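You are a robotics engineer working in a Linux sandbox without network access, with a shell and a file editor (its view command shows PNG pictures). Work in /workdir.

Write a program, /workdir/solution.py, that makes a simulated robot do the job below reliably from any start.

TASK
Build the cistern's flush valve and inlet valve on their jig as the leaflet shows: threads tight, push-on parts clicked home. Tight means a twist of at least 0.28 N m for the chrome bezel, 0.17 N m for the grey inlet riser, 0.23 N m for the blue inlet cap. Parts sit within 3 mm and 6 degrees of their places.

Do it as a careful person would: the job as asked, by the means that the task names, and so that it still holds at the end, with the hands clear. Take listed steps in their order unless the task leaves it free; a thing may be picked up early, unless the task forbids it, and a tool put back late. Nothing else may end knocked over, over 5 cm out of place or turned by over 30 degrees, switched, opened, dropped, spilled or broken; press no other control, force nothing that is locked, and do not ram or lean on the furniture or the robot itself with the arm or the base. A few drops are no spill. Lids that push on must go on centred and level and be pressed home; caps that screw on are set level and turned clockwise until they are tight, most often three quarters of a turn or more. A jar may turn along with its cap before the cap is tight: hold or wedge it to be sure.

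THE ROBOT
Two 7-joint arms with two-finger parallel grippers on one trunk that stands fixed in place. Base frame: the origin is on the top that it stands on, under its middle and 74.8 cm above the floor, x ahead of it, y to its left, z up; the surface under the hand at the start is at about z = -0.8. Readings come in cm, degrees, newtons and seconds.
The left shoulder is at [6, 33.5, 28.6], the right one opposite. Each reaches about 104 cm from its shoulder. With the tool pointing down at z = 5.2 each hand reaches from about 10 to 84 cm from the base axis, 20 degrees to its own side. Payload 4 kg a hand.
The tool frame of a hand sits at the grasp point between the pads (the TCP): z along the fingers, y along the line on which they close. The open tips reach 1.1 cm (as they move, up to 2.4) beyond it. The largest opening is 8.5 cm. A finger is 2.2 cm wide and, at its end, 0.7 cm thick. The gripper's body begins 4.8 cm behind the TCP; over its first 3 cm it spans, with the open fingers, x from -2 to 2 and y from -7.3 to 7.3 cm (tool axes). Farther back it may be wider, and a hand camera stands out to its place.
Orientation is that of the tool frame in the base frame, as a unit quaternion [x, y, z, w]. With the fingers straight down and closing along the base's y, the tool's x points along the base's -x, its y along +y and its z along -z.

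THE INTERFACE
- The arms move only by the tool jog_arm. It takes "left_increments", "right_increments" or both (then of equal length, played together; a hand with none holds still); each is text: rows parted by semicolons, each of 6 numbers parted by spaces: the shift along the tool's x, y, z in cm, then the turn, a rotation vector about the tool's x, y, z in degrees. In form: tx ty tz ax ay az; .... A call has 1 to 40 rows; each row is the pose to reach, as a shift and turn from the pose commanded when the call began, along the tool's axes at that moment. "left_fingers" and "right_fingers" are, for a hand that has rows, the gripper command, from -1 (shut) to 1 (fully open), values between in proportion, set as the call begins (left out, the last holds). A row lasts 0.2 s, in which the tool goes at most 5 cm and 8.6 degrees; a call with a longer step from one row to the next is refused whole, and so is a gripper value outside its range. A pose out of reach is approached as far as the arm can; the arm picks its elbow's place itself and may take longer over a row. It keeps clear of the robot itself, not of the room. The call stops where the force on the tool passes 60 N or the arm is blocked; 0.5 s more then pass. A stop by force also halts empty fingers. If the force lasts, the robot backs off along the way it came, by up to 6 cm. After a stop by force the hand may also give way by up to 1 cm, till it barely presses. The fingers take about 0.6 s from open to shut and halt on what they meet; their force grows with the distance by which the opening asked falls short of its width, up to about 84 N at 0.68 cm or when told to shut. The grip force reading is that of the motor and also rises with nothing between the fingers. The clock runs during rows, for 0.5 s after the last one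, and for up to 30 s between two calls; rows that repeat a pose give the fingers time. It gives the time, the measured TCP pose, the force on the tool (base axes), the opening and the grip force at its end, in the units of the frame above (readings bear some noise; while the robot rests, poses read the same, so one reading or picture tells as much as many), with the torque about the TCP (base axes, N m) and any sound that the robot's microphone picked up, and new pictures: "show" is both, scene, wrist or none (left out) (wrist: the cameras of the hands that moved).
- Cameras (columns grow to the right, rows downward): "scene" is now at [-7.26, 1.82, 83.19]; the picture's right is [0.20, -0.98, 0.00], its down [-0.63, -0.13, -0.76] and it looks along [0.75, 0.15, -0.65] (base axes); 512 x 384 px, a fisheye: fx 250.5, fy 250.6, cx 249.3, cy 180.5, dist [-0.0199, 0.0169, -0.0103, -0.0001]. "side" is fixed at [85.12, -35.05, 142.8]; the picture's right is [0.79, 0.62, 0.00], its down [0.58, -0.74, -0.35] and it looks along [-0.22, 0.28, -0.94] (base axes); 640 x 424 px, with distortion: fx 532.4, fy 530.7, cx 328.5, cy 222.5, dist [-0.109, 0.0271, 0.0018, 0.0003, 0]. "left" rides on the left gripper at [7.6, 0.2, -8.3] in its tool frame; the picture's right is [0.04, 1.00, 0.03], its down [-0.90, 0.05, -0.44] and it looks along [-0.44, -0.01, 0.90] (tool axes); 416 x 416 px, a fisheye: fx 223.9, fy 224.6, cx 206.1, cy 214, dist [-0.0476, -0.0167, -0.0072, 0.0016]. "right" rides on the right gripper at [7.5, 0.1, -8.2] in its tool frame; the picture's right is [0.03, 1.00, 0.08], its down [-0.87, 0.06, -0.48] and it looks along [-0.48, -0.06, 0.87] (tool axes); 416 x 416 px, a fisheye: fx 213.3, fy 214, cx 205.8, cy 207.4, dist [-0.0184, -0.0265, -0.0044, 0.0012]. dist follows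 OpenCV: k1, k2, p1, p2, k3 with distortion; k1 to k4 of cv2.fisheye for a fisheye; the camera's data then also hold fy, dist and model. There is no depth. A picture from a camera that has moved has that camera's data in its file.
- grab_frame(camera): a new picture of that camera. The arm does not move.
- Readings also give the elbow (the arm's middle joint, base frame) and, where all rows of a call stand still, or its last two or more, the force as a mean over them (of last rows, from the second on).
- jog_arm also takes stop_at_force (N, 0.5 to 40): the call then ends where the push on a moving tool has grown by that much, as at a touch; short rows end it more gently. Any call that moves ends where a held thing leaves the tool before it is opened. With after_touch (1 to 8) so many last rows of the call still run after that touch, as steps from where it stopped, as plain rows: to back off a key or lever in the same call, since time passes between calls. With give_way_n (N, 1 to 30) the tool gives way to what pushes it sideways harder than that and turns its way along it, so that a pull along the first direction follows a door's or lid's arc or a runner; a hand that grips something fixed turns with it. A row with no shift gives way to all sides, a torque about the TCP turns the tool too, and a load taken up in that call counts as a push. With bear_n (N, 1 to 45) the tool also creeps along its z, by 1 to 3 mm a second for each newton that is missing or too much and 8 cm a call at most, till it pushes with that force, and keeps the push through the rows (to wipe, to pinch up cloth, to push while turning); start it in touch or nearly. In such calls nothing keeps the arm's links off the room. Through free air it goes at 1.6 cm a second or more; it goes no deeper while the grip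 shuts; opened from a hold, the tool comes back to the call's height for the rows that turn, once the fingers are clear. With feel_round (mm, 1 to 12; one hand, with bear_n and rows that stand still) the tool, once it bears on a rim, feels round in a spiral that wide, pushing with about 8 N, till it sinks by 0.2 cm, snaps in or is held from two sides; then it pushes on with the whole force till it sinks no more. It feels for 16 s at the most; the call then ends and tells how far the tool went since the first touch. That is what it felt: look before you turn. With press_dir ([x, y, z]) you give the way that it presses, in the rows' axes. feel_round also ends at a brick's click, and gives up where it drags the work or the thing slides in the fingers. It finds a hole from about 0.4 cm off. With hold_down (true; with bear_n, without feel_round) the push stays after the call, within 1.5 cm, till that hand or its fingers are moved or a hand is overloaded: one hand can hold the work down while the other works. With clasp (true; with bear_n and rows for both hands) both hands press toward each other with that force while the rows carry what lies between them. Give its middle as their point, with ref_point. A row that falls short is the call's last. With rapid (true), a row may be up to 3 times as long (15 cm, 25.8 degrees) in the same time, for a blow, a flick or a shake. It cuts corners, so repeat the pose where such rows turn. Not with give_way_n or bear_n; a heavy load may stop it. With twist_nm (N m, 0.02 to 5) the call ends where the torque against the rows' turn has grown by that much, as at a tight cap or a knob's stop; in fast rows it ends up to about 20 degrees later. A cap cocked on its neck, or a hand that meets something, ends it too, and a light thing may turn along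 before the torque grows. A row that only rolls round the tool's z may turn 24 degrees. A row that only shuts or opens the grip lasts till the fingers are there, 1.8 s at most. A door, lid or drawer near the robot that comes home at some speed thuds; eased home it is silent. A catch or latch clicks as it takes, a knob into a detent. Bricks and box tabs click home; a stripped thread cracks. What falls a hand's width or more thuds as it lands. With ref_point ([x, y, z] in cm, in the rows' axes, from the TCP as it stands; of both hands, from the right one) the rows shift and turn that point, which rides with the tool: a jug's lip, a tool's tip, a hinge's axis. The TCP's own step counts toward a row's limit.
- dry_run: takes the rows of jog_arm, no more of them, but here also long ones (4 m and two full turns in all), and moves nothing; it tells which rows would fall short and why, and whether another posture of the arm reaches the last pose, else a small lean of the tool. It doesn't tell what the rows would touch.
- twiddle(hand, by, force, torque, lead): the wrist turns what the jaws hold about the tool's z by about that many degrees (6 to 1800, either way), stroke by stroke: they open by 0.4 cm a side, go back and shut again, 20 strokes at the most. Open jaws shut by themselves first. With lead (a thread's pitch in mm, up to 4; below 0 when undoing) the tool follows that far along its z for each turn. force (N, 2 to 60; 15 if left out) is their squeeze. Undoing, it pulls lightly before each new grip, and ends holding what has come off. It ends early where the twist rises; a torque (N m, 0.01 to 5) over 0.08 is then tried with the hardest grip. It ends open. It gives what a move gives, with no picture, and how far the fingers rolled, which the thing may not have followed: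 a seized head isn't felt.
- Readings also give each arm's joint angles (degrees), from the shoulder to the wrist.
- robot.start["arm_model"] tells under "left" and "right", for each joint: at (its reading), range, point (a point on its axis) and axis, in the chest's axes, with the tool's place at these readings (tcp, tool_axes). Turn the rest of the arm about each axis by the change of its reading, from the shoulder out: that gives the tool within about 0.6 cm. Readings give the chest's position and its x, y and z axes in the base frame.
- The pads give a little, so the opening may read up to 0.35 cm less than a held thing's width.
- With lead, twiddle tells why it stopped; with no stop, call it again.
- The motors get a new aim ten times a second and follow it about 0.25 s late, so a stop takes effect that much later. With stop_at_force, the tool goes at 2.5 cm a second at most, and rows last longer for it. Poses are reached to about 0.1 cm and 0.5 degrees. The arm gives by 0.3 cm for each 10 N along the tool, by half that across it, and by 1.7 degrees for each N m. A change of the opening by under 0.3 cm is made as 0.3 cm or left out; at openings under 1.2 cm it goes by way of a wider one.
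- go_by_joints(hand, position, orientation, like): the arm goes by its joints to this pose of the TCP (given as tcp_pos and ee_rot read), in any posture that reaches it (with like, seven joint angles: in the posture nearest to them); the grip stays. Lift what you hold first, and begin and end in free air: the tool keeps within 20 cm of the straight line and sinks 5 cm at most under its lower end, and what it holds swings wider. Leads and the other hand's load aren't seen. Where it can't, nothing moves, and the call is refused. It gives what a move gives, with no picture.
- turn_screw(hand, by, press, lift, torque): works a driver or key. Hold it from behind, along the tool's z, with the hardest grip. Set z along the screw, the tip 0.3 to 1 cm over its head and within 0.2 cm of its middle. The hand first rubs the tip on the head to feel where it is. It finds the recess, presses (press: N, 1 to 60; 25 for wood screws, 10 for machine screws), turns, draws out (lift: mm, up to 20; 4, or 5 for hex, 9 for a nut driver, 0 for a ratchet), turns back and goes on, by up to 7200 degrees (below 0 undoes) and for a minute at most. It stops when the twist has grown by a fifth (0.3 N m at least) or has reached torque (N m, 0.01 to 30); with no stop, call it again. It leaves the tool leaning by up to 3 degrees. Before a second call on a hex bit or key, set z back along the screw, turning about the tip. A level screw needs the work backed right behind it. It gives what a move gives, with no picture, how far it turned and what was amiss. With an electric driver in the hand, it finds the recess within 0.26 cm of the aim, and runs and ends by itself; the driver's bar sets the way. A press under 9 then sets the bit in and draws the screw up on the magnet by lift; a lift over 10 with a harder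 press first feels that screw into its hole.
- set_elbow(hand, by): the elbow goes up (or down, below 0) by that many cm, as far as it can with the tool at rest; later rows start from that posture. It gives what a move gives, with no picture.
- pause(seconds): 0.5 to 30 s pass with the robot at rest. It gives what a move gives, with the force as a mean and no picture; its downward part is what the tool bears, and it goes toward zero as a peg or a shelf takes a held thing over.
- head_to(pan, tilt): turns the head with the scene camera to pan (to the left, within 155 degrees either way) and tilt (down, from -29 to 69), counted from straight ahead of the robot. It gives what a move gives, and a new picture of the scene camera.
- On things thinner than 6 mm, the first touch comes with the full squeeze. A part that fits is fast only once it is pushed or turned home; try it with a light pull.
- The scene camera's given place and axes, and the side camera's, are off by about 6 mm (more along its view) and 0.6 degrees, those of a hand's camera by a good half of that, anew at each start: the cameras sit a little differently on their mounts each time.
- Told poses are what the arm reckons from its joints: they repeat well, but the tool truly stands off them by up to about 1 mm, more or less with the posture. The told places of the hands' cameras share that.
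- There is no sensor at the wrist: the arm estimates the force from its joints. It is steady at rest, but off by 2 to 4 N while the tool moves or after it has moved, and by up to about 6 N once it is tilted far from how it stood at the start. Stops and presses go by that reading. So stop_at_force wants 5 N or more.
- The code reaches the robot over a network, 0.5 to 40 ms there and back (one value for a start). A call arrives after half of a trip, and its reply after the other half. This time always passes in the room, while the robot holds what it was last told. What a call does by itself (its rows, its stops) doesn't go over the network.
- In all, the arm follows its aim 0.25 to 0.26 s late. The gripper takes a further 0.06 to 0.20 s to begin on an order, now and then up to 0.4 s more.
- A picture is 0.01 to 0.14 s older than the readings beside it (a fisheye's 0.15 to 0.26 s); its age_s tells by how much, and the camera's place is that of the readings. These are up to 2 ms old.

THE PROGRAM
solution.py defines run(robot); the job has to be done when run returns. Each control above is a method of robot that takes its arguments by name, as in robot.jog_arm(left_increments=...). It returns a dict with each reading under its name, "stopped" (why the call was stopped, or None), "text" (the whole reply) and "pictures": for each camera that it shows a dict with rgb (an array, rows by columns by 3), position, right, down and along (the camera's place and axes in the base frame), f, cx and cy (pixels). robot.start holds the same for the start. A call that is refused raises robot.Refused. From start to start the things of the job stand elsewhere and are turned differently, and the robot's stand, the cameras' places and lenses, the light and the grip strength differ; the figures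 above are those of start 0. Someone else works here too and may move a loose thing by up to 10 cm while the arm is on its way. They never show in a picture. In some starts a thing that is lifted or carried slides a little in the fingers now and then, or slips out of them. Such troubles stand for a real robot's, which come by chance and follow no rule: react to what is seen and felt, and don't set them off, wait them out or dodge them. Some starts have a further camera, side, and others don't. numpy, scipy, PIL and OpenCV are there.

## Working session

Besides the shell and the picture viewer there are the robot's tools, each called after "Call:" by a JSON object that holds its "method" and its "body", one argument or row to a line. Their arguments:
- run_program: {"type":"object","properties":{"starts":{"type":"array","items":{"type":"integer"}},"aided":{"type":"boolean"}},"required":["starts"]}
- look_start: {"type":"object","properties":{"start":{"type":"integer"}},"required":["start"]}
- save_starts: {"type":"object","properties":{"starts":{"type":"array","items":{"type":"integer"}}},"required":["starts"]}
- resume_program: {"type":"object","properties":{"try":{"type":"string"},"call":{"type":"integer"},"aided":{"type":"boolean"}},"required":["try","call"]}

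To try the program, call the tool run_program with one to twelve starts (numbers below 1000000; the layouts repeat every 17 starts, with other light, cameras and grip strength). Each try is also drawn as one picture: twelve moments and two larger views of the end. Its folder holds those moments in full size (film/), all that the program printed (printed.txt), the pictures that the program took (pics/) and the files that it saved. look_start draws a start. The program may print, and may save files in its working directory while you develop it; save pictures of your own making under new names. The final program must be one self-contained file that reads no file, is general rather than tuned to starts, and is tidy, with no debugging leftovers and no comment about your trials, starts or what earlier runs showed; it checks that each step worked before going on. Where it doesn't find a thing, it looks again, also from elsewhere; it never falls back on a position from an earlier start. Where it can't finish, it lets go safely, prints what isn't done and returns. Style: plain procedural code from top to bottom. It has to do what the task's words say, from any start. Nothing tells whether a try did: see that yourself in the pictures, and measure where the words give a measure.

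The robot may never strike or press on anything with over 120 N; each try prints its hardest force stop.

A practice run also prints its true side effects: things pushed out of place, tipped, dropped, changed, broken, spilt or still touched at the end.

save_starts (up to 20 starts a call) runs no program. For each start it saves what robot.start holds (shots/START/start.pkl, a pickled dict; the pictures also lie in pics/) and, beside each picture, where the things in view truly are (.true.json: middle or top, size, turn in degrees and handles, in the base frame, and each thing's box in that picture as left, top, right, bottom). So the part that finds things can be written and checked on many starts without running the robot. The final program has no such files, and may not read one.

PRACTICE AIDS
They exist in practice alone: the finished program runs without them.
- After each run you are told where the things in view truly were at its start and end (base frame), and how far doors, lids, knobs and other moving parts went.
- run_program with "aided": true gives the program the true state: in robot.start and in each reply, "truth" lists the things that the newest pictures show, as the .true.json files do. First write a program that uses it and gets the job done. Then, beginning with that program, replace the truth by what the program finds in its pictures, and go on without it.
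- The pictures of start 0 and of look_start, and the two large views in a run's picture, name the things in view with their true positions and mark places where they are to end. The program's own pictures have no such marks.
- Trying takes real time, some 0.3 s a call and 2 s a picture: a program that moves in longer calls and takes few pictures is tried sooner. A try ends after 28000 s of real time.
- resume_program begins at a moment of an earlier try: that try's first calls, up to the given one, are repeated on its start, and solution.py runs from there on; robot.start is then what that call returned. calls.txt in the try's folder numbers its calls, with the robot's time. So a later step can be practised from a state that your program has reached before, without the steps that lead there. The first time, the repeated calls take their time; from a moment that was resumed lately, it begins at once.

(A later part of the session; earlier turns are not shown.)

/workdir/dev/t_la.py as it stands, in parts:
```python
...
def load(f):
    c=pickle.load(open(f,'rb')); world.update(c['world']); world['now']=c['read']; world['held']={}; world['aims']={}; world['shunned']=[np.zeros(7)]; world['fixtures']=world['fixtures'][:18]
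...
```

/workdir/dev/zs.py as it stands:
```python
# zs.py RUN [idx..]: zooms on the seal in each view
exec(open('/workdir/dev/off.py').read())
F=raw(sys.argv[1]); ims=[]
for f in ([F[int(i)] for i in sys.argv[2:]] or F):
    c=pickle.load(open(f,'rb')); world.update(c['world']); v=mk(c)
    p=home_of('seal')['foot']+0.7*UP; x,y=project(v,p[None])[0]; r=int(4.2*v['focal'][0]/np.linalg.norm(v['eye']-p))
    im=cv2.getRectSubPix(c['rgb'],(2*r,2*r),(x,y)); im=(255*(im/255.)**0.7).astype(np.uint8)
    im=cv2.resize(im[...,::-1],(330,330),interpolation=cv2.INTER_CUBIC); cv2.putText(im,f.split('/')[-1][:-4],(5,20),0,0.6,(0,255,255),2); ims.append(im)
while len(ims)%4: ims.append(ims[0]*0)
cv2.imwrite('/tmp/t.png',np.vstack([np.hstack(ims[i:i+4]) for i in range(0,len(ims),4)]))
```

```bash
cd /workdir/runs; grep -B9 -m1 "At the tube: it does not sit" 060_start1057/log.txt | cut -c1-135; grep -E " load tube| home tube| sight tube" 060_start1057/log.txt | head -5 | cut -c1-120; ls 060_start1057/v*tube.pkl | sed 's/.*\/v//; s/-tube.pkl//' | tr '\n' ' '; echo; grep -E " load button| home button" 060_start1059/log.txt | cut -c1-120; grep -E "HEARD|PRINT.*bezel" 060_start1062/log.txt | cut -c1-140 | head; grep -h "is tight" 060_*/log.txt | awk '{a[$3]=a[$3]" "$9} END{for(k in a)print k,a[k]}'
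```

```text
   creep<<genexpr><insert t418 l [33.7  -2.64 12.49] d[-0.09  0.15  0.21] F [-0.1  0.3  0.9] Tz0.08 w 1.93 77.9 e[ 2  0 -4]  
   creep<<genexpr><insert t419 l [33.7  -2.66 12.36] d[-0.09  0.13  0.08] F [-0.2 -0.2  1.1] Tz0.02 w 1.93 78.5 e[ 2 -2 -2]  
   creep<<genexpr><insert t420 l [33.69 -2.64 12.25] d[-0.09  0.14 -0.03] F [-0.3  0.5  0.4] Tz0.05 w 1.93 78.6 e[ 1  0 -3]  
   back_off<put_in<build_in t420 l [33.69 -2.64 12.26] d[-0.09  0.14 -0.02] F [-0.4  0.3  0.4] Tz0.05 w 1.93 78.4 e[1 0 1]  
   set_fingers<release<put_in t421 l [33.69 -2.64 12.26]  F [-0.4  0.6  0.7] Tz0.04 w 3.67 0.1 e[0 0 0]  
   release<put_in<build_in t422 l [33.68 -2.62 16.77]  F [0.8 0.9 0. ] Tz-0.20 w 3.67 0.1 e[-1  2  1]  
   set_fingers<put_in<build_i t424 l [33.68 -2.63 16.75]  F [0.6 0.6 0. ] Tz-0.20 w 8.53 0.0 e[-1  1 -1]  
   wait<look<put_in<build_in< t425 l [33.68 -2.63 16.75]  F [0.9 0.6 0.1] Tz-0.20 w 8.53 0.0 e[-1  1 -1]  
 at_home tube NO
PRINT At the tube: it does not sit as it should.
 sight tube [ 0.07  0.01 -0.  ] [0. 0. 1.] score 0.73
 load tube [-0.05 -0.04  8.38] moved [-0.05 -0.04 -0.  ] [0.01 0.   0.  ] score 0.61
 load tube [-0.02 -0.03  8.39] moved [0.02 0.01 0.  ] [0.1 0.  0. ] score 0.58
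 home tube [-0.05  0.09 -0.  ] score 0.62
 sight tube [-1.58  0.99  0.03] [-0.9   0.43 -0.09] score 0.66
036_pick 037_pick 038_putin 039_putin 040_closeups 041_closeups 042_closeups 043_overview 044_overview 045_overview 046_overview 047_overview 048_overview 049_overview 050_overview 051_closeups 052_closeups 053_closeups 054_pick 055_closeups 056_closeups 057_closeups 058_pick 059_pick 060_setdown 061_pick 062_pick 063_putin 064_putin 
 load button [-0.07 -0.01  5.83] moved [-0.06 -0.01 -0.  ] [0.05 0.01 0.  ] score 0.42
 load button [-0.01 -0.    5.83] moved [0.05 0.01 0.  ] [-0.01  0.02 -0.  ] score 0.55
 home button [ 0.08 -0.03  0.  ] score 0.60
 load button [0.   0.   5.83] moved [0.01 0.   0.  ] [0.01 0.02 0.  ] score 0.55
 load button [0.03 0.02 5.8 ] moved [-0.02  0.02  0.  ] [ 0.02 -0.   -0.  ] score 0.58
 load button [-0.   -0.03  5.8 ] moved [-0.04 -0.05 -0.  ] [ 0.02  0.03 -0.  ] score 0.55
 home button [-0.    0.04  0.  ] score 0.75
   bear_down<push_until_click t306 r [53.62  1.24  7.28]  F [-2.2 -0.4 36.6] Tz0.02 w 3.48 6.8 e[ 48  68 253]  HEARD snap
   bear_down<push_until_click t595 l [53.69  1.16 17.83]  F [-0.6  0.4 34.8] Tz0.12 w 2.04 2.6 e[ 40 -35 243]  HEARD snap
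   go_joints<turn_once<screw< t647 l [53.73  1.03 17.35]  F [ 0.8 -0.3  2.5] Tz0.23 w 5.04 18.9 e[-1 -7 25]  HEARD pop
PRINT At the bezel: it is not tight yet.
   bear_down<push_until_click t666 l [53.73  1.18 14.03]  F [-2.1 -0.2 31.3] Tz0.26 w 5.44 33.9 e[ 52 -27 235]  HEARD snap
PRINT The bezel is tight: it has borne 0.82 N m.
PRINT The bezel is in place.
   bear_down<push_until_click t933 l [53.71  1.19 19.64]  F [ 0.8 -2.1 12.9] Tz0.19 w 2.68 1.0 e[  8 -21  81]  HEARD snap
cap  0.66 0.46 0.74 0.47 0.82 0.72 0.69 0.59 0.72 0.63 0.64
bezel  0.92 0.80 0.79 0.74 0.77 0.82 0.62 0.68 0.73 0.93 0.82
riser  0.57 0.48 0.61 0.29 0.47 0.41 0.56 0.53 0.62 0.44 0.42
```

```bash
cd /workdir/dev; export OMP_NUM_THREADS=1 OPENBLAS_NUM_THREADS=1; python3 zs.py 060_start1057 35 38 39 40 41 63 64 66; cp /tmp/t.png /tmp/t2.png; python3 - <<'E'
import pickle,glob,cv2,numpy as np
F=sorted(glob.glob('/workdir/runs/060_start1057/v*.pkl'))
row=np.hstack([cv2.resize(pickle.load(open(F[i],'rb'))['rgb'][...,::-1],(330,330),interpolation=cv2.INTER_AREA) for i in (37,38,39,63)])
cv2.imwrite('/tmp/t.png',np.vstack([cv2.imread('/tmp/t2.png'),row]))
E
n=$(grep -n " home tube" ../runs/060_start1057/log.txt | head -1 | cut -d: -f1); sed -n "$((n-9)),$((n+12))p" ../runs/060_start1057/log.txt | cut -c1-135; grep -n HEARD ../runs/060_start1057/log.txt | cut -c1-60,100-160 | head -5
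```

```text
   wait<look<pick<build_in<pe t398 l [ 25.31 -14.24   7.99]  F [0.5 0.6 0.9] Tz0.05 w 1.93 78.5 e[-4  2 -3]  
 load tube [-0.05 -0.04  8.38] moved [-0.05 -0.04 -0.  ] [0.01 0.   0.  ] score 0.61
   pick<build_in<persist t400 l [ 25.34 -14.24  15.56]  F [ 0.6  0.5 -0.2] Tz-0.12 w 1.93 78.4 e[-1  2  4]  
   go_joints<route<park<trave t402 r [ 42.39 -23.11  66.05]  F [-2.1  3.  -2.3] Tz-0.19 w 8.53 0.0 e[ 0  2 -3]  
   go_joints<route<travel<put t402 l [ 25.36 -14.31  18.03] d[ -8.36 -11.55   5.76] F [0.8 0.2 0. ] Tz-0.01 w 1.93 78.6 e[1 1 3]  
   go_joints<route<travel<put t406 l [33.74 -2.78 18.03] d[-0.06  0.03  5.76] F [ 0.5  0.3 -0.6] Tz0.06 w 1.93 78.8 e[-4  2  3]  
   go_joints<route<travel<put t407 l [33.74 -2.79 15.79] d[-0.06  0.02  3.52] F [-0.1 -0.6  1. ] Tz0.02 w 1.93 78.4 e[-4  1 -3]  
   wait<look<put_in<build_in< t408 l [33.75 -2.83 15.84] d[-0.03 -0.03  3.57] F [ 0.1 -0.5  1.1] Tz0.02 w 1.93 78.5 e[-3 -3  2]  
 load tube [-0.02 -0.03  8.39] moved [0.02 0.01 0.  ] [0.1 0.  0. ] score 0.58
 home tube [-0.05  0.09 -0.  ] score 0.62
   glide<insert<put_in t409 l [33.74 -2.63 14.23] d[-0.04  0.15  1.95] F [0.6 0.3 1.1] Tz0.08 w 1.93 79.0 e[3 4 1]  
   glide<insert<put_in t410 l [33.72 -2.62 14.18] d[-0.07  0.17  1.9 ] F [0.3 0.2 1.1] Tz0.11 w 1.93 78.3 e[ 4  2 -4]  
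   creep<<genexpr><insert t410 l [33.7  -2.63 14.08] d[-0.09  0.16  1.8 ] F [1.  0.4 0.5] Tz0.24 w 1.93 78.9 e[2 1 1]  
   creep<<genexpr><insert t411 l [33.69 -2.64 13.93] d[-0.1   0.15  1.65] F [0.9 0.6 0.8] Tz0.17 w 1.93 78.7 e[1 0 1]  
   creep<<genexpr><insert t412 l [33.66 -2.6  13.69] d[-0.13  0.19  1.41] F [1.6 0.3 0.9] Tz0.06 w 1.93 78.5 e[-2  4 -8]  
   creep<<genexpr><insert t413 l [33.69 -2.61 13.62] d[-0.1   0.18  1.34] F [1.7 0.3 0.5] Tz0.07 w 1.93 78.6 e[1 3 0]  
   creep<<genexpr><insert t413 l [33.68 -2.6  13.48] d[-0.11  0.19  1.2 ] F [1.5 0.2 1.6] Tz0.06 w 1.93 78.3 e[0 4 1]  
   creep<<genexpr><insert t414 l [33.68 -2.62 13.34] d[-0.11  0.17  1.06] F [1.4 0.9 1.3] Tz-0.02 w 1.93 78.1 e[0 2 2]  
   creep<<genexpr><insert t415 l [33.7  -2.62 13.21] d[-0.09  0.17  0.93] F [1.  0.9 1.5] Tz-0.04 w 1.93 78.6 e[ 2  2 -7]  
   creep<<genexpr><insert t415 l [33.69 -2.62 13.11] d[-0.1   0.17  0.83] F [0.8 0.7 1.9] Tz0.01 w 1.93 77.9 e[ 1  2 -2]  
   creep<<genexpr><insert t416 l [33.68 -2.6  12.97] d[-0.11  0.19  0.69] F [1.1 0.7 2. ] Tz0.07 w 1.93 78.3 e[ 0  4 -1]  
   creep<<genexpr><insert t417 l [33.69 -2.64 12.83] d[-0.1   0.15  0.55] F [0.6 0.7 1.6] Tz-0.05 w 1.93 78.2 e[1 0 0]  
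180:   bear_down<push_until_click t334 l [33.75 -2.7   7.49]e[ 41 -62 185]  HEARD snap
611:   bear_down<push_until_click t926 l [33.84 -2.64 18.58]e[ 33 -36 214]  HEARD snap
715:   go_joints<turn_once<screw< t1095 l [33.81 -2.63 17.957 e[ 0 -4 12]  HEARD pop
717:   set_fingers<turn_once<scre t1097 l [33.81 -2.64 17.85 e[ 0 -3 -3]  HEARD snap
852:   bear_down<push_until_click t1308 r [33.82 -2.88 20.52 e[16 18 82]  HEARD snap
```

View /tmp/t.png

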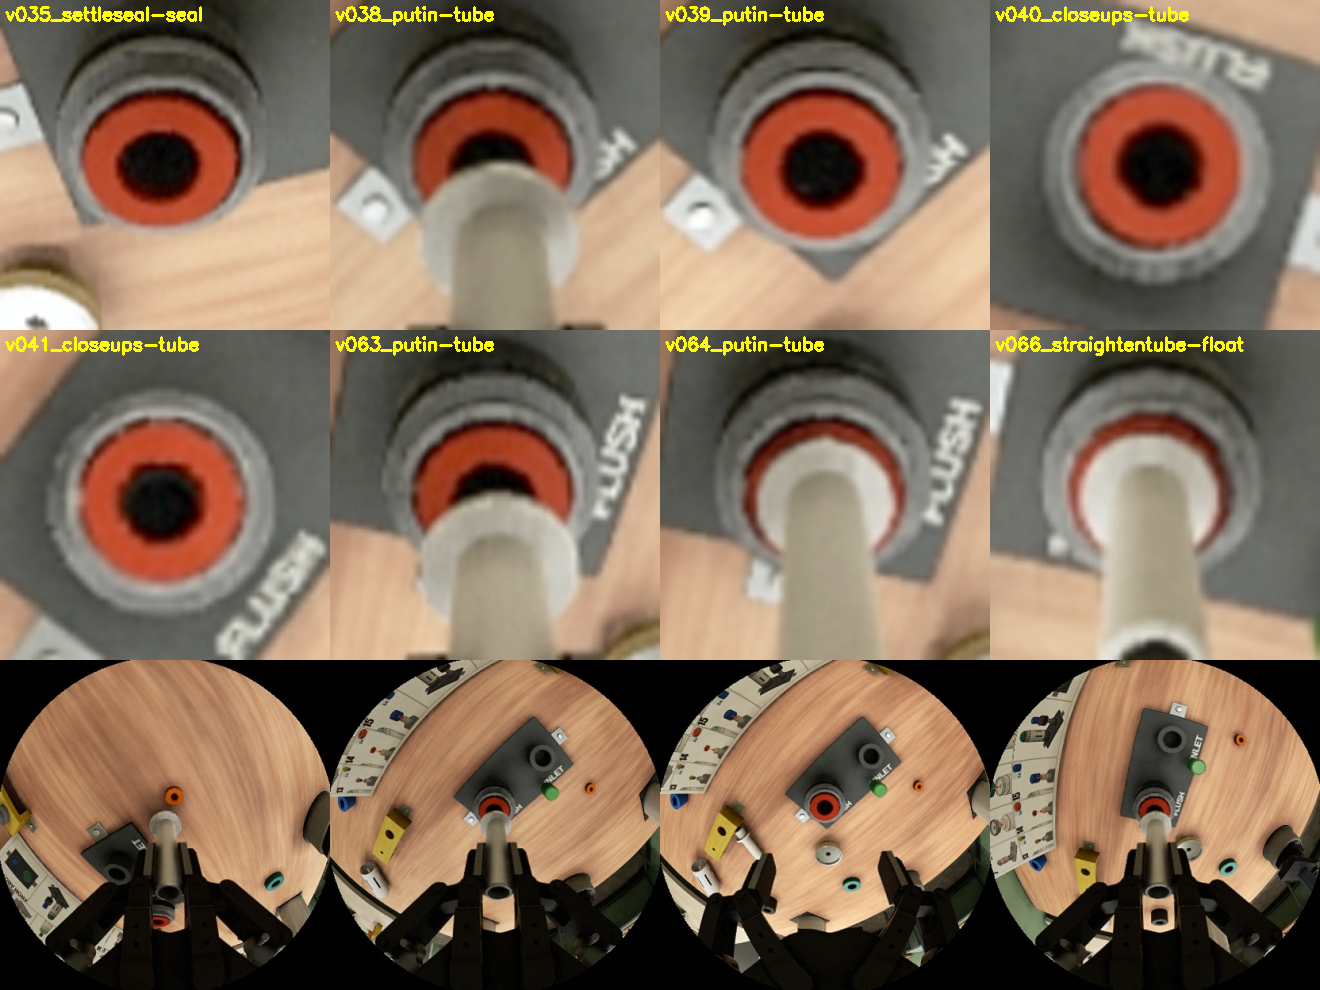

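```bash
cd /workdir/dev && cat p6_plan.py
```

```text
# ---------------------------------------------------------------- planning grips

# The leaflet's steps in their order: each part's boss, and the height of its foot once it is home.
HOMES = {
    "gasket": (FLUSH_X, 3.4), "seat": (FLUSH_X, 1.32), "seal": (FLUSH_X, 5.15), "tube": (FLUSH_X, 4.3),
    "float": (FLUSH_X, 6.2), "tower": (FLUSH_X, 5.15), "bezel": (FLUSH_X, 15.55), "ring": (FLUSH_X, 17.2),
    "button": (FLUSH_X, 14.65), "riser": (INLET_X, 2.05), "cup": (INLET_X, 8.42), "filter": (INLET_X, 13.45),
    "diaphragm": (INLET_X, 16.15), "cap": (INLET_X, 14.15),
}

# The radius at which a part is gripped, the height of the finger tips in a grip along its axis, the height of
# the pads' middle in any other grip, and by how much the opening asked falls short of its width.
# The limp gasket is not squeezed, but taken from within on the backs of the opening fingers.
GRIPS = {
    "gasket": (1.6, 0, 0.4, 0), "seat": (2.9, 3.05, 3.4, 1), "seal": (1.97, 0, 0.4, 0.3),
    "tube": (0.95, 6.0, 5.8, 1), "float": (2.1, 2.3, 2.0, 1), "tower": (2.9, 6.8, 6.8, 1),
    "bezel": (2.7, 0.6, 1.75, 1), "ring": (2.25, 0.7, 1.0, 1), "button": (1.0, 3.4, 3.75, 1),
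    "riser": (1.0, 10.5, 9.0, 1), "cup": (2.6, 1.5, 2.2, 1), "filter": (1.0, 1.9, 2.25, 1),
    "diaphragm": (1.0, 0, 0.45, 0.3), "cap": (1.7, 1.0, 1.8, 1),
}

LIMP = ("gasket", "seal")
RUBBER = LIMP + ("diaphragm",)
FLAT = ("seal", "bezel", "ring", "diaphragm")

# The least gap that the hand keeps from other things: as a rule, and where there is no other way.
ROOM, NO_ROOM = 0.15, -0.05


def home_of(name):
    boss, height = HOMES[name]
    return {"foot": from_body(world["jig"], [boss, 0, height]), "axis": UP}


def loose_parts():
    return [name for name in world["parts"] if name not in world["mounted"]]


def heights_of(name, part):
    """The heights of the part's lowest and highest points."""
    rings, axis = shape(name), part["axis"]
    centres, spread = part["foot"][2] + rings[:, :2] * axis[2], rings[:, 3:] * np.hypot(axis[0], axis[1])
    return (centres - spread).min(), (centres + spread).max()


def in_tool(part, position, axes):
    return {"foot": (part["foot"] - position) @ axes, "axis": part["axis"] @ axes}


def grip_positions(name, part, axes):
    """Where the TCP can grip the part with the tool in these axes, each with the part's width there.

    The pads' lowest corners stay just clear of the ground. A lying part may also be taken shallower or by its stem.
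    """
    radius, tips, middle = np.array(GRIPS[name][:3]) * world["scale"]
    if part["axis"] @ axes[:, 2] < -0.999:
        return [(part["foot"] + (tips + tip_reach(2 * radius)) * part["axis"], 2 * radius)]
    holds, found = [(radius, middle, 9.0)], []
    floor = heights_of(name, part)[0] + (0.0 if name in RUBBER else 0.17)
    if abs(part["axis"][2]) < 0.9:
        _, high, _, stem = shape(name)[0]
        holds += [(stem, 0.4 * high, 9.0)] * (name in ("button", "filter")) + [(radius, middle, 0.3)]
    for radius, along, deepest in holds:
        touch = part["foot"] + along * part["axis"]
        bite = min(deepest, touch[2] - floor - (radius + 1.15) * abs(axes[2, 1]))
        across = min(1.1, bite / ((1 if name == "seal" else 2) * abs(axes[2, 0]) + 1e-6))
        depth = min(1.3, (bite - across * abs(axes[2, 0])) / -axes[2, 2])
        if bite > 0.25:
            offset = [np.sign(axes[2, 0]) * (1.1 - across), 0, depth - tip_reach(2 * radius)]
            found.append((touch + axes @ offset, 2 * radius))
    return found


def stroke(hand, position, axes, rise, load, solids):
    """A straight way down to a pose, with the fingers as far off the load as there is room.

    Its score grows with the room, and falls with lean, awkward joints and likeness to postures that led to trouble.
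    None if it cannot be gone.
    """
    low = inverse(hand, position, axes)
    high = None if low is None else inverse(hand, position + rise * UP, axes)
    if high is None or np.abs(high - low).max() > 20 + 3 * rise:
        return None
    limbs = limb_balls(hand, [low, high])
    limb_gap = min(gaps(limbs, solids).min(), over_bench(limbs)) - 1.0
    if limb_gap < world["room"]:
        return None
    solids = [solid for solid in solids if np.linalg.norm(solid[0] - position) < 32 + np.linalg.norm(solid[2])]
    spots, best = position + np.outer(np.linspace(0, rise, int(rise) + 2), UP), None
    width = load["width"]
    for side in (-0.85,) if load["name"] == "gasket" else (0.9, 0.4):
        balls = placed(np.vstack([hand_balls(width), hand_balls(width + 2 * side)]), spots, axes)
        gap = min(gaps(balls, solids).min(), limb_gap, over_bench(balls[balls[:, 3] > 1]))
        score = min(gap, 0.4) + min(gap, 1.0) + 0.1 * min(gap, 4.0) + 0.6 * side - 3 * axes[2, 2] - (low[6] / 220) ** 4
        score -= 0.5 * np.exp(-(low[5] / 20) ** 2) + 0.5 * np.exp(-(high[3] / 35) ** 2)
        score -= 0.8 * sum(np.abs(high - posture).max() < 25 for posture in world["shunned"])
        if gap >= world["room"] and over_bench(balls) > -0.1 and (best is None or score > best["score"]):
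            best = {"hand": hand, "position": position, "axes": axes, "rise": rise, "width": width + 2 * side,
                    "joints": low, "score": score}
        if gap > 0.7:
            break
    return best


def ways_to_hold(load, tilt):
    """Tool axes all round the vertical that hold the load with its axis so far from upright."""
    now = tool_axes(0) @ load["axis"]
    wanted = level(bearing(now)) * np.sin(np.radians(tilt)) + UP * np.cos(np.radians(tilt))
    return about("z", np.arange(0, 360, 15)) @ swing(now, wanted) @ tool_axes(0)


def entry_height(name):
    """How far above its home the part's foot is level with the top of all that is built on its boss before it."""
    boss, home = HOMES[name]
    earlier = list(HOMES)[:list(HOMES).index(name)]
    tops = [HOMES[n][1] + RINGS[n][-1][1] for n in earlier if HOMES[n][0] == boss]
    return (max(tops + [ring[3] for ring in JIG["rings"] if ring[0] == boss]) - home) * world["scale"]


def plan_mounting(hand, load):
    """The best stroke that takes the load down to its home, or None."""
    name = load["name"]
    foot = home_of(name)["foot"]
    solids = [solid for solid in obstacles(hand, [name]) if np.linalg.norm((solid[0] - foot)[:2]) > 1]
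    strokes = [stroke(hand, foot - axes @ load["foot"], axes, entry_height(name) + 2.0, load, solids)
               for axes in ways_to_hold(load, 0)]
    return max(filter(None, strokes), key=score_of, default=None)


def free_spots(name):
    """The roomiest spots of the bench that both hands reach from above."""
    grid = plane_grid((35, 0), 30, 1.0, world["bench"] + 1.0)
    balls = np.c_[grid.reshape(-1, 3), np.zeros(grid.size // 3)]
    bosses = [from_body(world["jig"], [x, 0, 0]) for x in (FLUSH_X, INLET_X)]
    solids = obstacles("left", [name]) + [drum(boss, boss + UP, 7.0) for boss in bosses]
    room = np.min([gaps(balls + [0, 0, up, 0], solids) for up in (0, 2.5)], axis=(0, 1)).reshape(grid.shape[:2])
    room = np.minimum(room, within_bench(grid) - 5)
    out = np.array([np.linalg.norm((grid - arm["shoulder"])[..., :2], axis=2) for arm in world["arms"].values()])
    score = (np.minimum(room, 9) + 0.1 * room - out.max(axis=0) / 30) * (out.min(axis=0) > 26) * (out.max(axis=0) < 66)
    return [grid[peak].astype(float) for peak in peaks(score * (room > 4), 3, 5)]


def plan_setting_down(hand, load, tilt, spots):
    """The best stroke that sets the load down at this tilt on the first spot that allows it, or None.

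    If the pads stand out below a lying load, it is let go just above the bench.
    """
    name = load["name"]
    solids = obstacles(hand, [name])
    for above, spot in itertools.product([0.0] + [0.7] * (tilt > 45), spots):
        strokes = [stroke(hand, resting(name, spot, axes @ load["axis"]) - axes @ load["foot"] + above * UP,
                          axes, 7.0, load, solids) for axes in ways_to_hold(load, tilt) if axes[2, 2] < -0.25]
        if any(strokes):
            return dict(max(filter(None, strokes), key=score_of), spot=spot)
    return None


def grips(name, leans, rolls=(0,)):
    """The strokes with these leans that grip a loose part, the best first."""
    part, found = world["parts"][name], []
    standing = abs(part["axis"][2]) > 0.9
    headings = range(0, 360, 10) if standing else bearing(part["axis"]) + np.array([0, 180])
    low, high = heights_of(name, part)
    for hand in HANDS:
        solids = obstacles(hand, [name])
        for heading, lean, roll in itertools.product(headings, leans, [0] if standing else rolls):
            axes = turned(roll * part["axis"]) @ tool_axes(heading, lean)
            for rank, (position, width) in enumerate(grip_positions(name, part, axes)):
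                load = dict(in_tool(part, position, axes), name=name, width=width)
                grip = stroke(hand, position, axes, 3.0 + min(high - low, 4.5), load, solids)
                if grip:
                    found.append(dict(grip, load=load, score=grip["score"] - abs(roll) / 30 - 0.7 * rank))
                    break
    return sorted(found, key=score_of, reverse=True)


def plan_direct(name):
    """The best grip from straight above with which the part can go on to its home, or None."""
    if world["parts"][name]["axis"][2] < 0.9:
        return None
    found, plans = grips(name, [0]), []
    for hand in HANDS:
        grip = next((grip for grip in found if grip["hand"] == hand), None)
        mounting = grip and plan_mounting(hand, grip["load"])
        if mounting:
            plans.append(dict(grip, score=grip["score"] + mounting["score"]))
    return max(plans, key=score_of, default=None)


def plan_transfer(name):
    """A grip with which the part can be stood on a free spot, or failing that laid there. Or None."""
    spots = free_spots(name)
    found = name in LIMP and world["parts"][name]["axis"][2] > 0.9 and grips(name, (0, 5, -5))
    found = found or grips(name, (0, 15, 25, 35, 45, 55, 65, -15, -25, -35, -45), (0, -15, 15, -30, 30))
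    # A flat part that is let go aslant tips onto its face.
    for tilt in [0] + [25] * (name in FLAT) + ([LYING[name]] if name in LYING else []):
        plans, tried = [], set()
        for grip in found:
            kind = (grip["hand"],) + tuple(np.round(grip["load"]["axis"], 2))
            if kind not in tried and len(plans) < 4:
                tried.add(kind)
                down = plan_setting_down(grip["hand"], grip["load"], tilt, spots)
                if down:
                    plans.append(dict(grip, tilt=tilt, score=grip["score"] + down["score"]))
        if plans:
            return max(plans, key=score_of)
    return None


def parts_on(name):
    """The loose parts that stand on this one or hang over it."""
    solids = part_solids(name, world["parts"][name]["foot"], world["parts"][name]["axis"])
    drops = -np.outer(np.arange(0, 6, 0.3), UP)
    return [n for n in loose_parts() if n != name and gaps(placed(
        part_balls(n, world["parts"][n]["foot"], world["parts"][n]["axis"]), drops, np.eye(3)), solids).min() < -0.3]


def gets_hemmed_in(name):
    """Whether what is built before this part's turn will keep the hands from it."""
    present = world["parts"]
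    earlier = list(HOMES)[:list(HOMES).index(name)]
    if not any(np.linalg.norm((present[name]["foot"] - home_of(n)["foot"])[:2]) < 14 for n in earlier):
        return False
    world["parts"] = {**present, **{n: home_of(n) for n in earlier}}
    hemmed_in = not grips(name, [0])
    world["parts"] = present
    return hemmed_in
```

```bash
cd /workdir/dev && cat p7_handle.py
```

```text
# ---------------------------------------------------------------- picking up and setting down

def held_part(hand):
    load, (position, axes) = world["held"][hand], pose_of(hand)
    return {"foot": position + axes @ load["foot"], "axis": axes @ load["axis"]}


def holding(load, part, axes):
    """The pose nearest to these axes in which the tool has the load at the part's place."""
    axes = swing(axes @ load["axis"], part["axis"]) @ axes
    return part["foot"] - axes @ load["foot"], axes


def creep(hand, height, step=0.15):
    """Goes down to this height in small steps. Returns False as soon as a light touch holds the tool up."""
    while aim_of(hand)[0][2] > height + 0.01:
        reply = shift(hand, -min(step, aim_of(hand)[0][2] - height) * UP)
        if reply["stopped"] or pose_of(hand)[0][2] > aim_of(hand)[0][2] + 0.13:
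            return False
    return True


def back_off(hand, height):
    """Goes straight up to this height. A touch shifts the arm's aim, so it is taken afresh from the readings."""
    shift(hand, (height - aim_of(hand)[0][2]) * UP, step=1.5)
    world["aims"][hand] = None


def draw_back():
    """Takes the hand straight up to where it came down from."""
    if world["retreat"]:
        hand, height = world["retreat"]
        back_off(hand, max(height, pose_of(hand)[0][2]))


def lower(hand, position, axes=None, force=7.0):
    """Goes down to a pose or until something is in the way. Returns by how much it fell short."""
    glide(hand, position, axes, step=1.0, stop_at_force=force)
    return pose_of(hand)[0][2] - position[2]


def sight(name, views):
    """The loose part's place as close views show it, starting from where it is thought to be."""
    images, screens = [likeness(view, name) for view in views], screens_for(name)
    return polish(name, rate(name, world["parts"][name], views, images, screens), views, images, screens)


def sight_load(hand, view, carried=True):
    """Measures in a picture how the load sits in the fingers. Once carried, it may have slid or turned in them.

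    The gasket is pulled out of round and centres itself on the fingers.
    """
    load, (position, axes) = world["held"][hand], pose_of(hand)
    if load["name"] == "gasket":
        load["foot"][:2] = 0.0
        return 1.0
    body, pose = body_of(load["name"]), pose_from(held_part(hand))
    pads = position + (tip_reach(load["width"]) - 0.6) * axes[:, 2]
    best = fit([view], body, pose, (0.1, 0.1, 0.02, 0.2, 0.3, 0.2, 0), frame=axes, pivot=pads)
    best_score = edge_score([view], body, best)
    slides = itertools.product((-0.5, 0, 0.5), (0, 0.5), (-7, 0, 7))
    for x, z, turn in slides if carried and load["name"] not in RUBBER else ():
        guess = (pads + axes @ [x, 0, z] + turned(turn * axes[:, 1]) @ (pose[0] - pads),
                 turned(turn * axes[:, 1]) @ pose[1], pose[2])
        guess = fit([view], body, guess, (0.3, 0.1, 0.3, 0.5, 3, 0.5, 0), frame=axes, pivot=pads,
                    reaches=(6, 4, 3, 2, 1.5))
        score = 0.72 * edge_score([view], body, guess) - 0.002 * angle_between(guess[1][:, 2], pose[1][:, 2])
        if score > best_score:
            best, best_score = guess, score
    load.update(in_tool({"foot": best[0], "axis": best[1][:, 2]}, position, axes))
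    load["lost"] = load["name"] in RUBBER and best_score < 0.22
    return best_score


def grips_load(hand):
    load = world["held"][hand]
    firm = load["name"] in RUBBER or grip_force(hand) > 5.0
    return firm and abs(opening(hand) - load["width"] + 0.15) < 0.45 and not load.get("lost")


def check_grip(hand):
    if not grips_load(hand):
        raise Trouble("the fingers do not hold the %s" % world["held"][hand]["name"])


def pick(grip):
    """Takes a part up, after a look at it from just above."""
    hand, load = grip["hand"], dict(grip["load"])
    name = world["handled"] = load["name"]
    set_fingers(hand, max(grip["width"], 3.5))
    travel(hand, grip["position"] + grip["rise"] * UP, grip["axes"])
    expected, part = world["parts"][name], sight(name, [look(hand)])
    if part["score"] < 0.25:
        raise Trouble("the %s is not where it was" % name)
    world["parts"][name] = part
    if np.linalg.norm(part["foot"] - expected["foot"]) > 1.0 or angle_between(part["axis"], expected["axis"]) > 12:
        raise Trouble("the %s lies otherwise than it seemed" % name)
    position, axes = holding(load, part, grip["axes"])
    glide(hand, position + (grip["rise"] - 2.0) * UP, axes, width=grip["width"], hold=1)
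    feel_ground = name in RUBBER and part["axis"] @ axes[:, 2] < -0.999
    if lower(hand, position + 0.15 * feel_ground * UP, axes) > 0.2:
        raise Trouble("something is in the fingers' way at the %s" % name)
    if feel_ground:
        creep(hand, position[2] - 0.9)
        part["foot"][2] = pose_of(hand)[0][2] - tip_reach(opening(hand))
        position[2] = part["foot"][2] + tip_reach(load["width"] - GRIPS[name][3]) - 0.06 * (name == "gasket")
        glide(hand, position, axes)
    set_fingers(hand, load["width"] - GRIPS[name][3])
    world["held"][hand] = dict(load, **in_tool(part, *pose_of(hand)))
    world["held"][hand]["foot"][1] = 0.0
    sight_load(hand, look(hand), carried=False)
    check_grip(hand)
    del world["parts"][name]
    shift(hand, grip["rise"] * UP, step=1.5)
    check_grip(hand)


def release(hand, width, rise):
    """Opens the fingers and goes up. The part is noted where it was let go."""
    name, part = world["held"][hand]["name"], held_part(hand)
    del world["held"][hand]
    world["parts"][name] = part
    set_fingers(hand, width)
    shift(hand, rise * UP, step=1.5)


def set_down(hand, tilt):
    """Puts the load on a free spot of the bench, its axis so far from upright."""
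    load = world["held"][hand]
    name = load["name"]
    down = plan_setting_down(hand, load, tilt, free_spots(name))
    if down is None:
        raise Trouble("there is no place for the %s" % name)
    axis = down["axes"] @ load["axis"]
    place = {"foot": resting(name, down["spot"], axis), "axis": axis}
    travel(hand, down["position"] + down["rise"] * UP, down["axes"])
    glide(hand, down["position"] + 2.0 * UP, down["axes"], step=1.5)
    sight_load(hand, look(hand))
    check_grip(hand)
    if name in LIMP:
        # A limp ring clings to a pad's edge, unless the upright fingers' tips go down past it to the bench.
        load.update(axis=-UP, foot=np.r_[load["foot"][:2], tip_reach(opening(hand)) - 0.1])
    position, axes = holding(load, place, down["axes"])
    glide(hand, position + 0.9 * UP, axes)
    lower(hand, position - 0.1 * UP, axes, 5.0)
    release(hand, down["width"], down["rise"])
    world["parts"][name] = {"foot": resting(name, place["foot"], UP), "axis": UP} if tilt < 45 else place


def hindrances(name):
    """The loose neighbours without which a hand would get at the part."""
    present, here = world["parts"], middle_of(name, world["parts"][name])
    neighbours = sorted(set(loose_parts()) - {name}, key=lambda n: np.linalg.norm(middle_of(n, present[n]) - here))[:4]
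    for count in range(1, len(neighbours) + 1):
        world["parts"] = {n: part for n, part in present.items() if n not in neighbours[:count]}
        free = plan_direct(name) or plan_transfer(name)
        world["parts"] = present
        if free:
            return neighbours[:count][::-1]
    return []


def first_transfer(names):
    return next(filter(None, (plan_transfer(name) for name in names if not parts_on(name))), None)


def put_aside(name):
    """One step toward having the part stand free: moves it to a free spot, or else what is in the way."""
    grip = None
    for room in (ROOM, NO_ROOM):
        world["room"] = room
        grip = grip or first_transfer([name] + parts_on(name)) or first_transfer(hindrances(name))
    world["room"] = ROOM
    if grip is None:
        world["handled"] = (parts_on(name) + [name])[0]
        raise Trouble("no hand can get at the %s" % world["handled"])
    pick(grip)
    set_down(grip["hand"], grip["tilt"])
```

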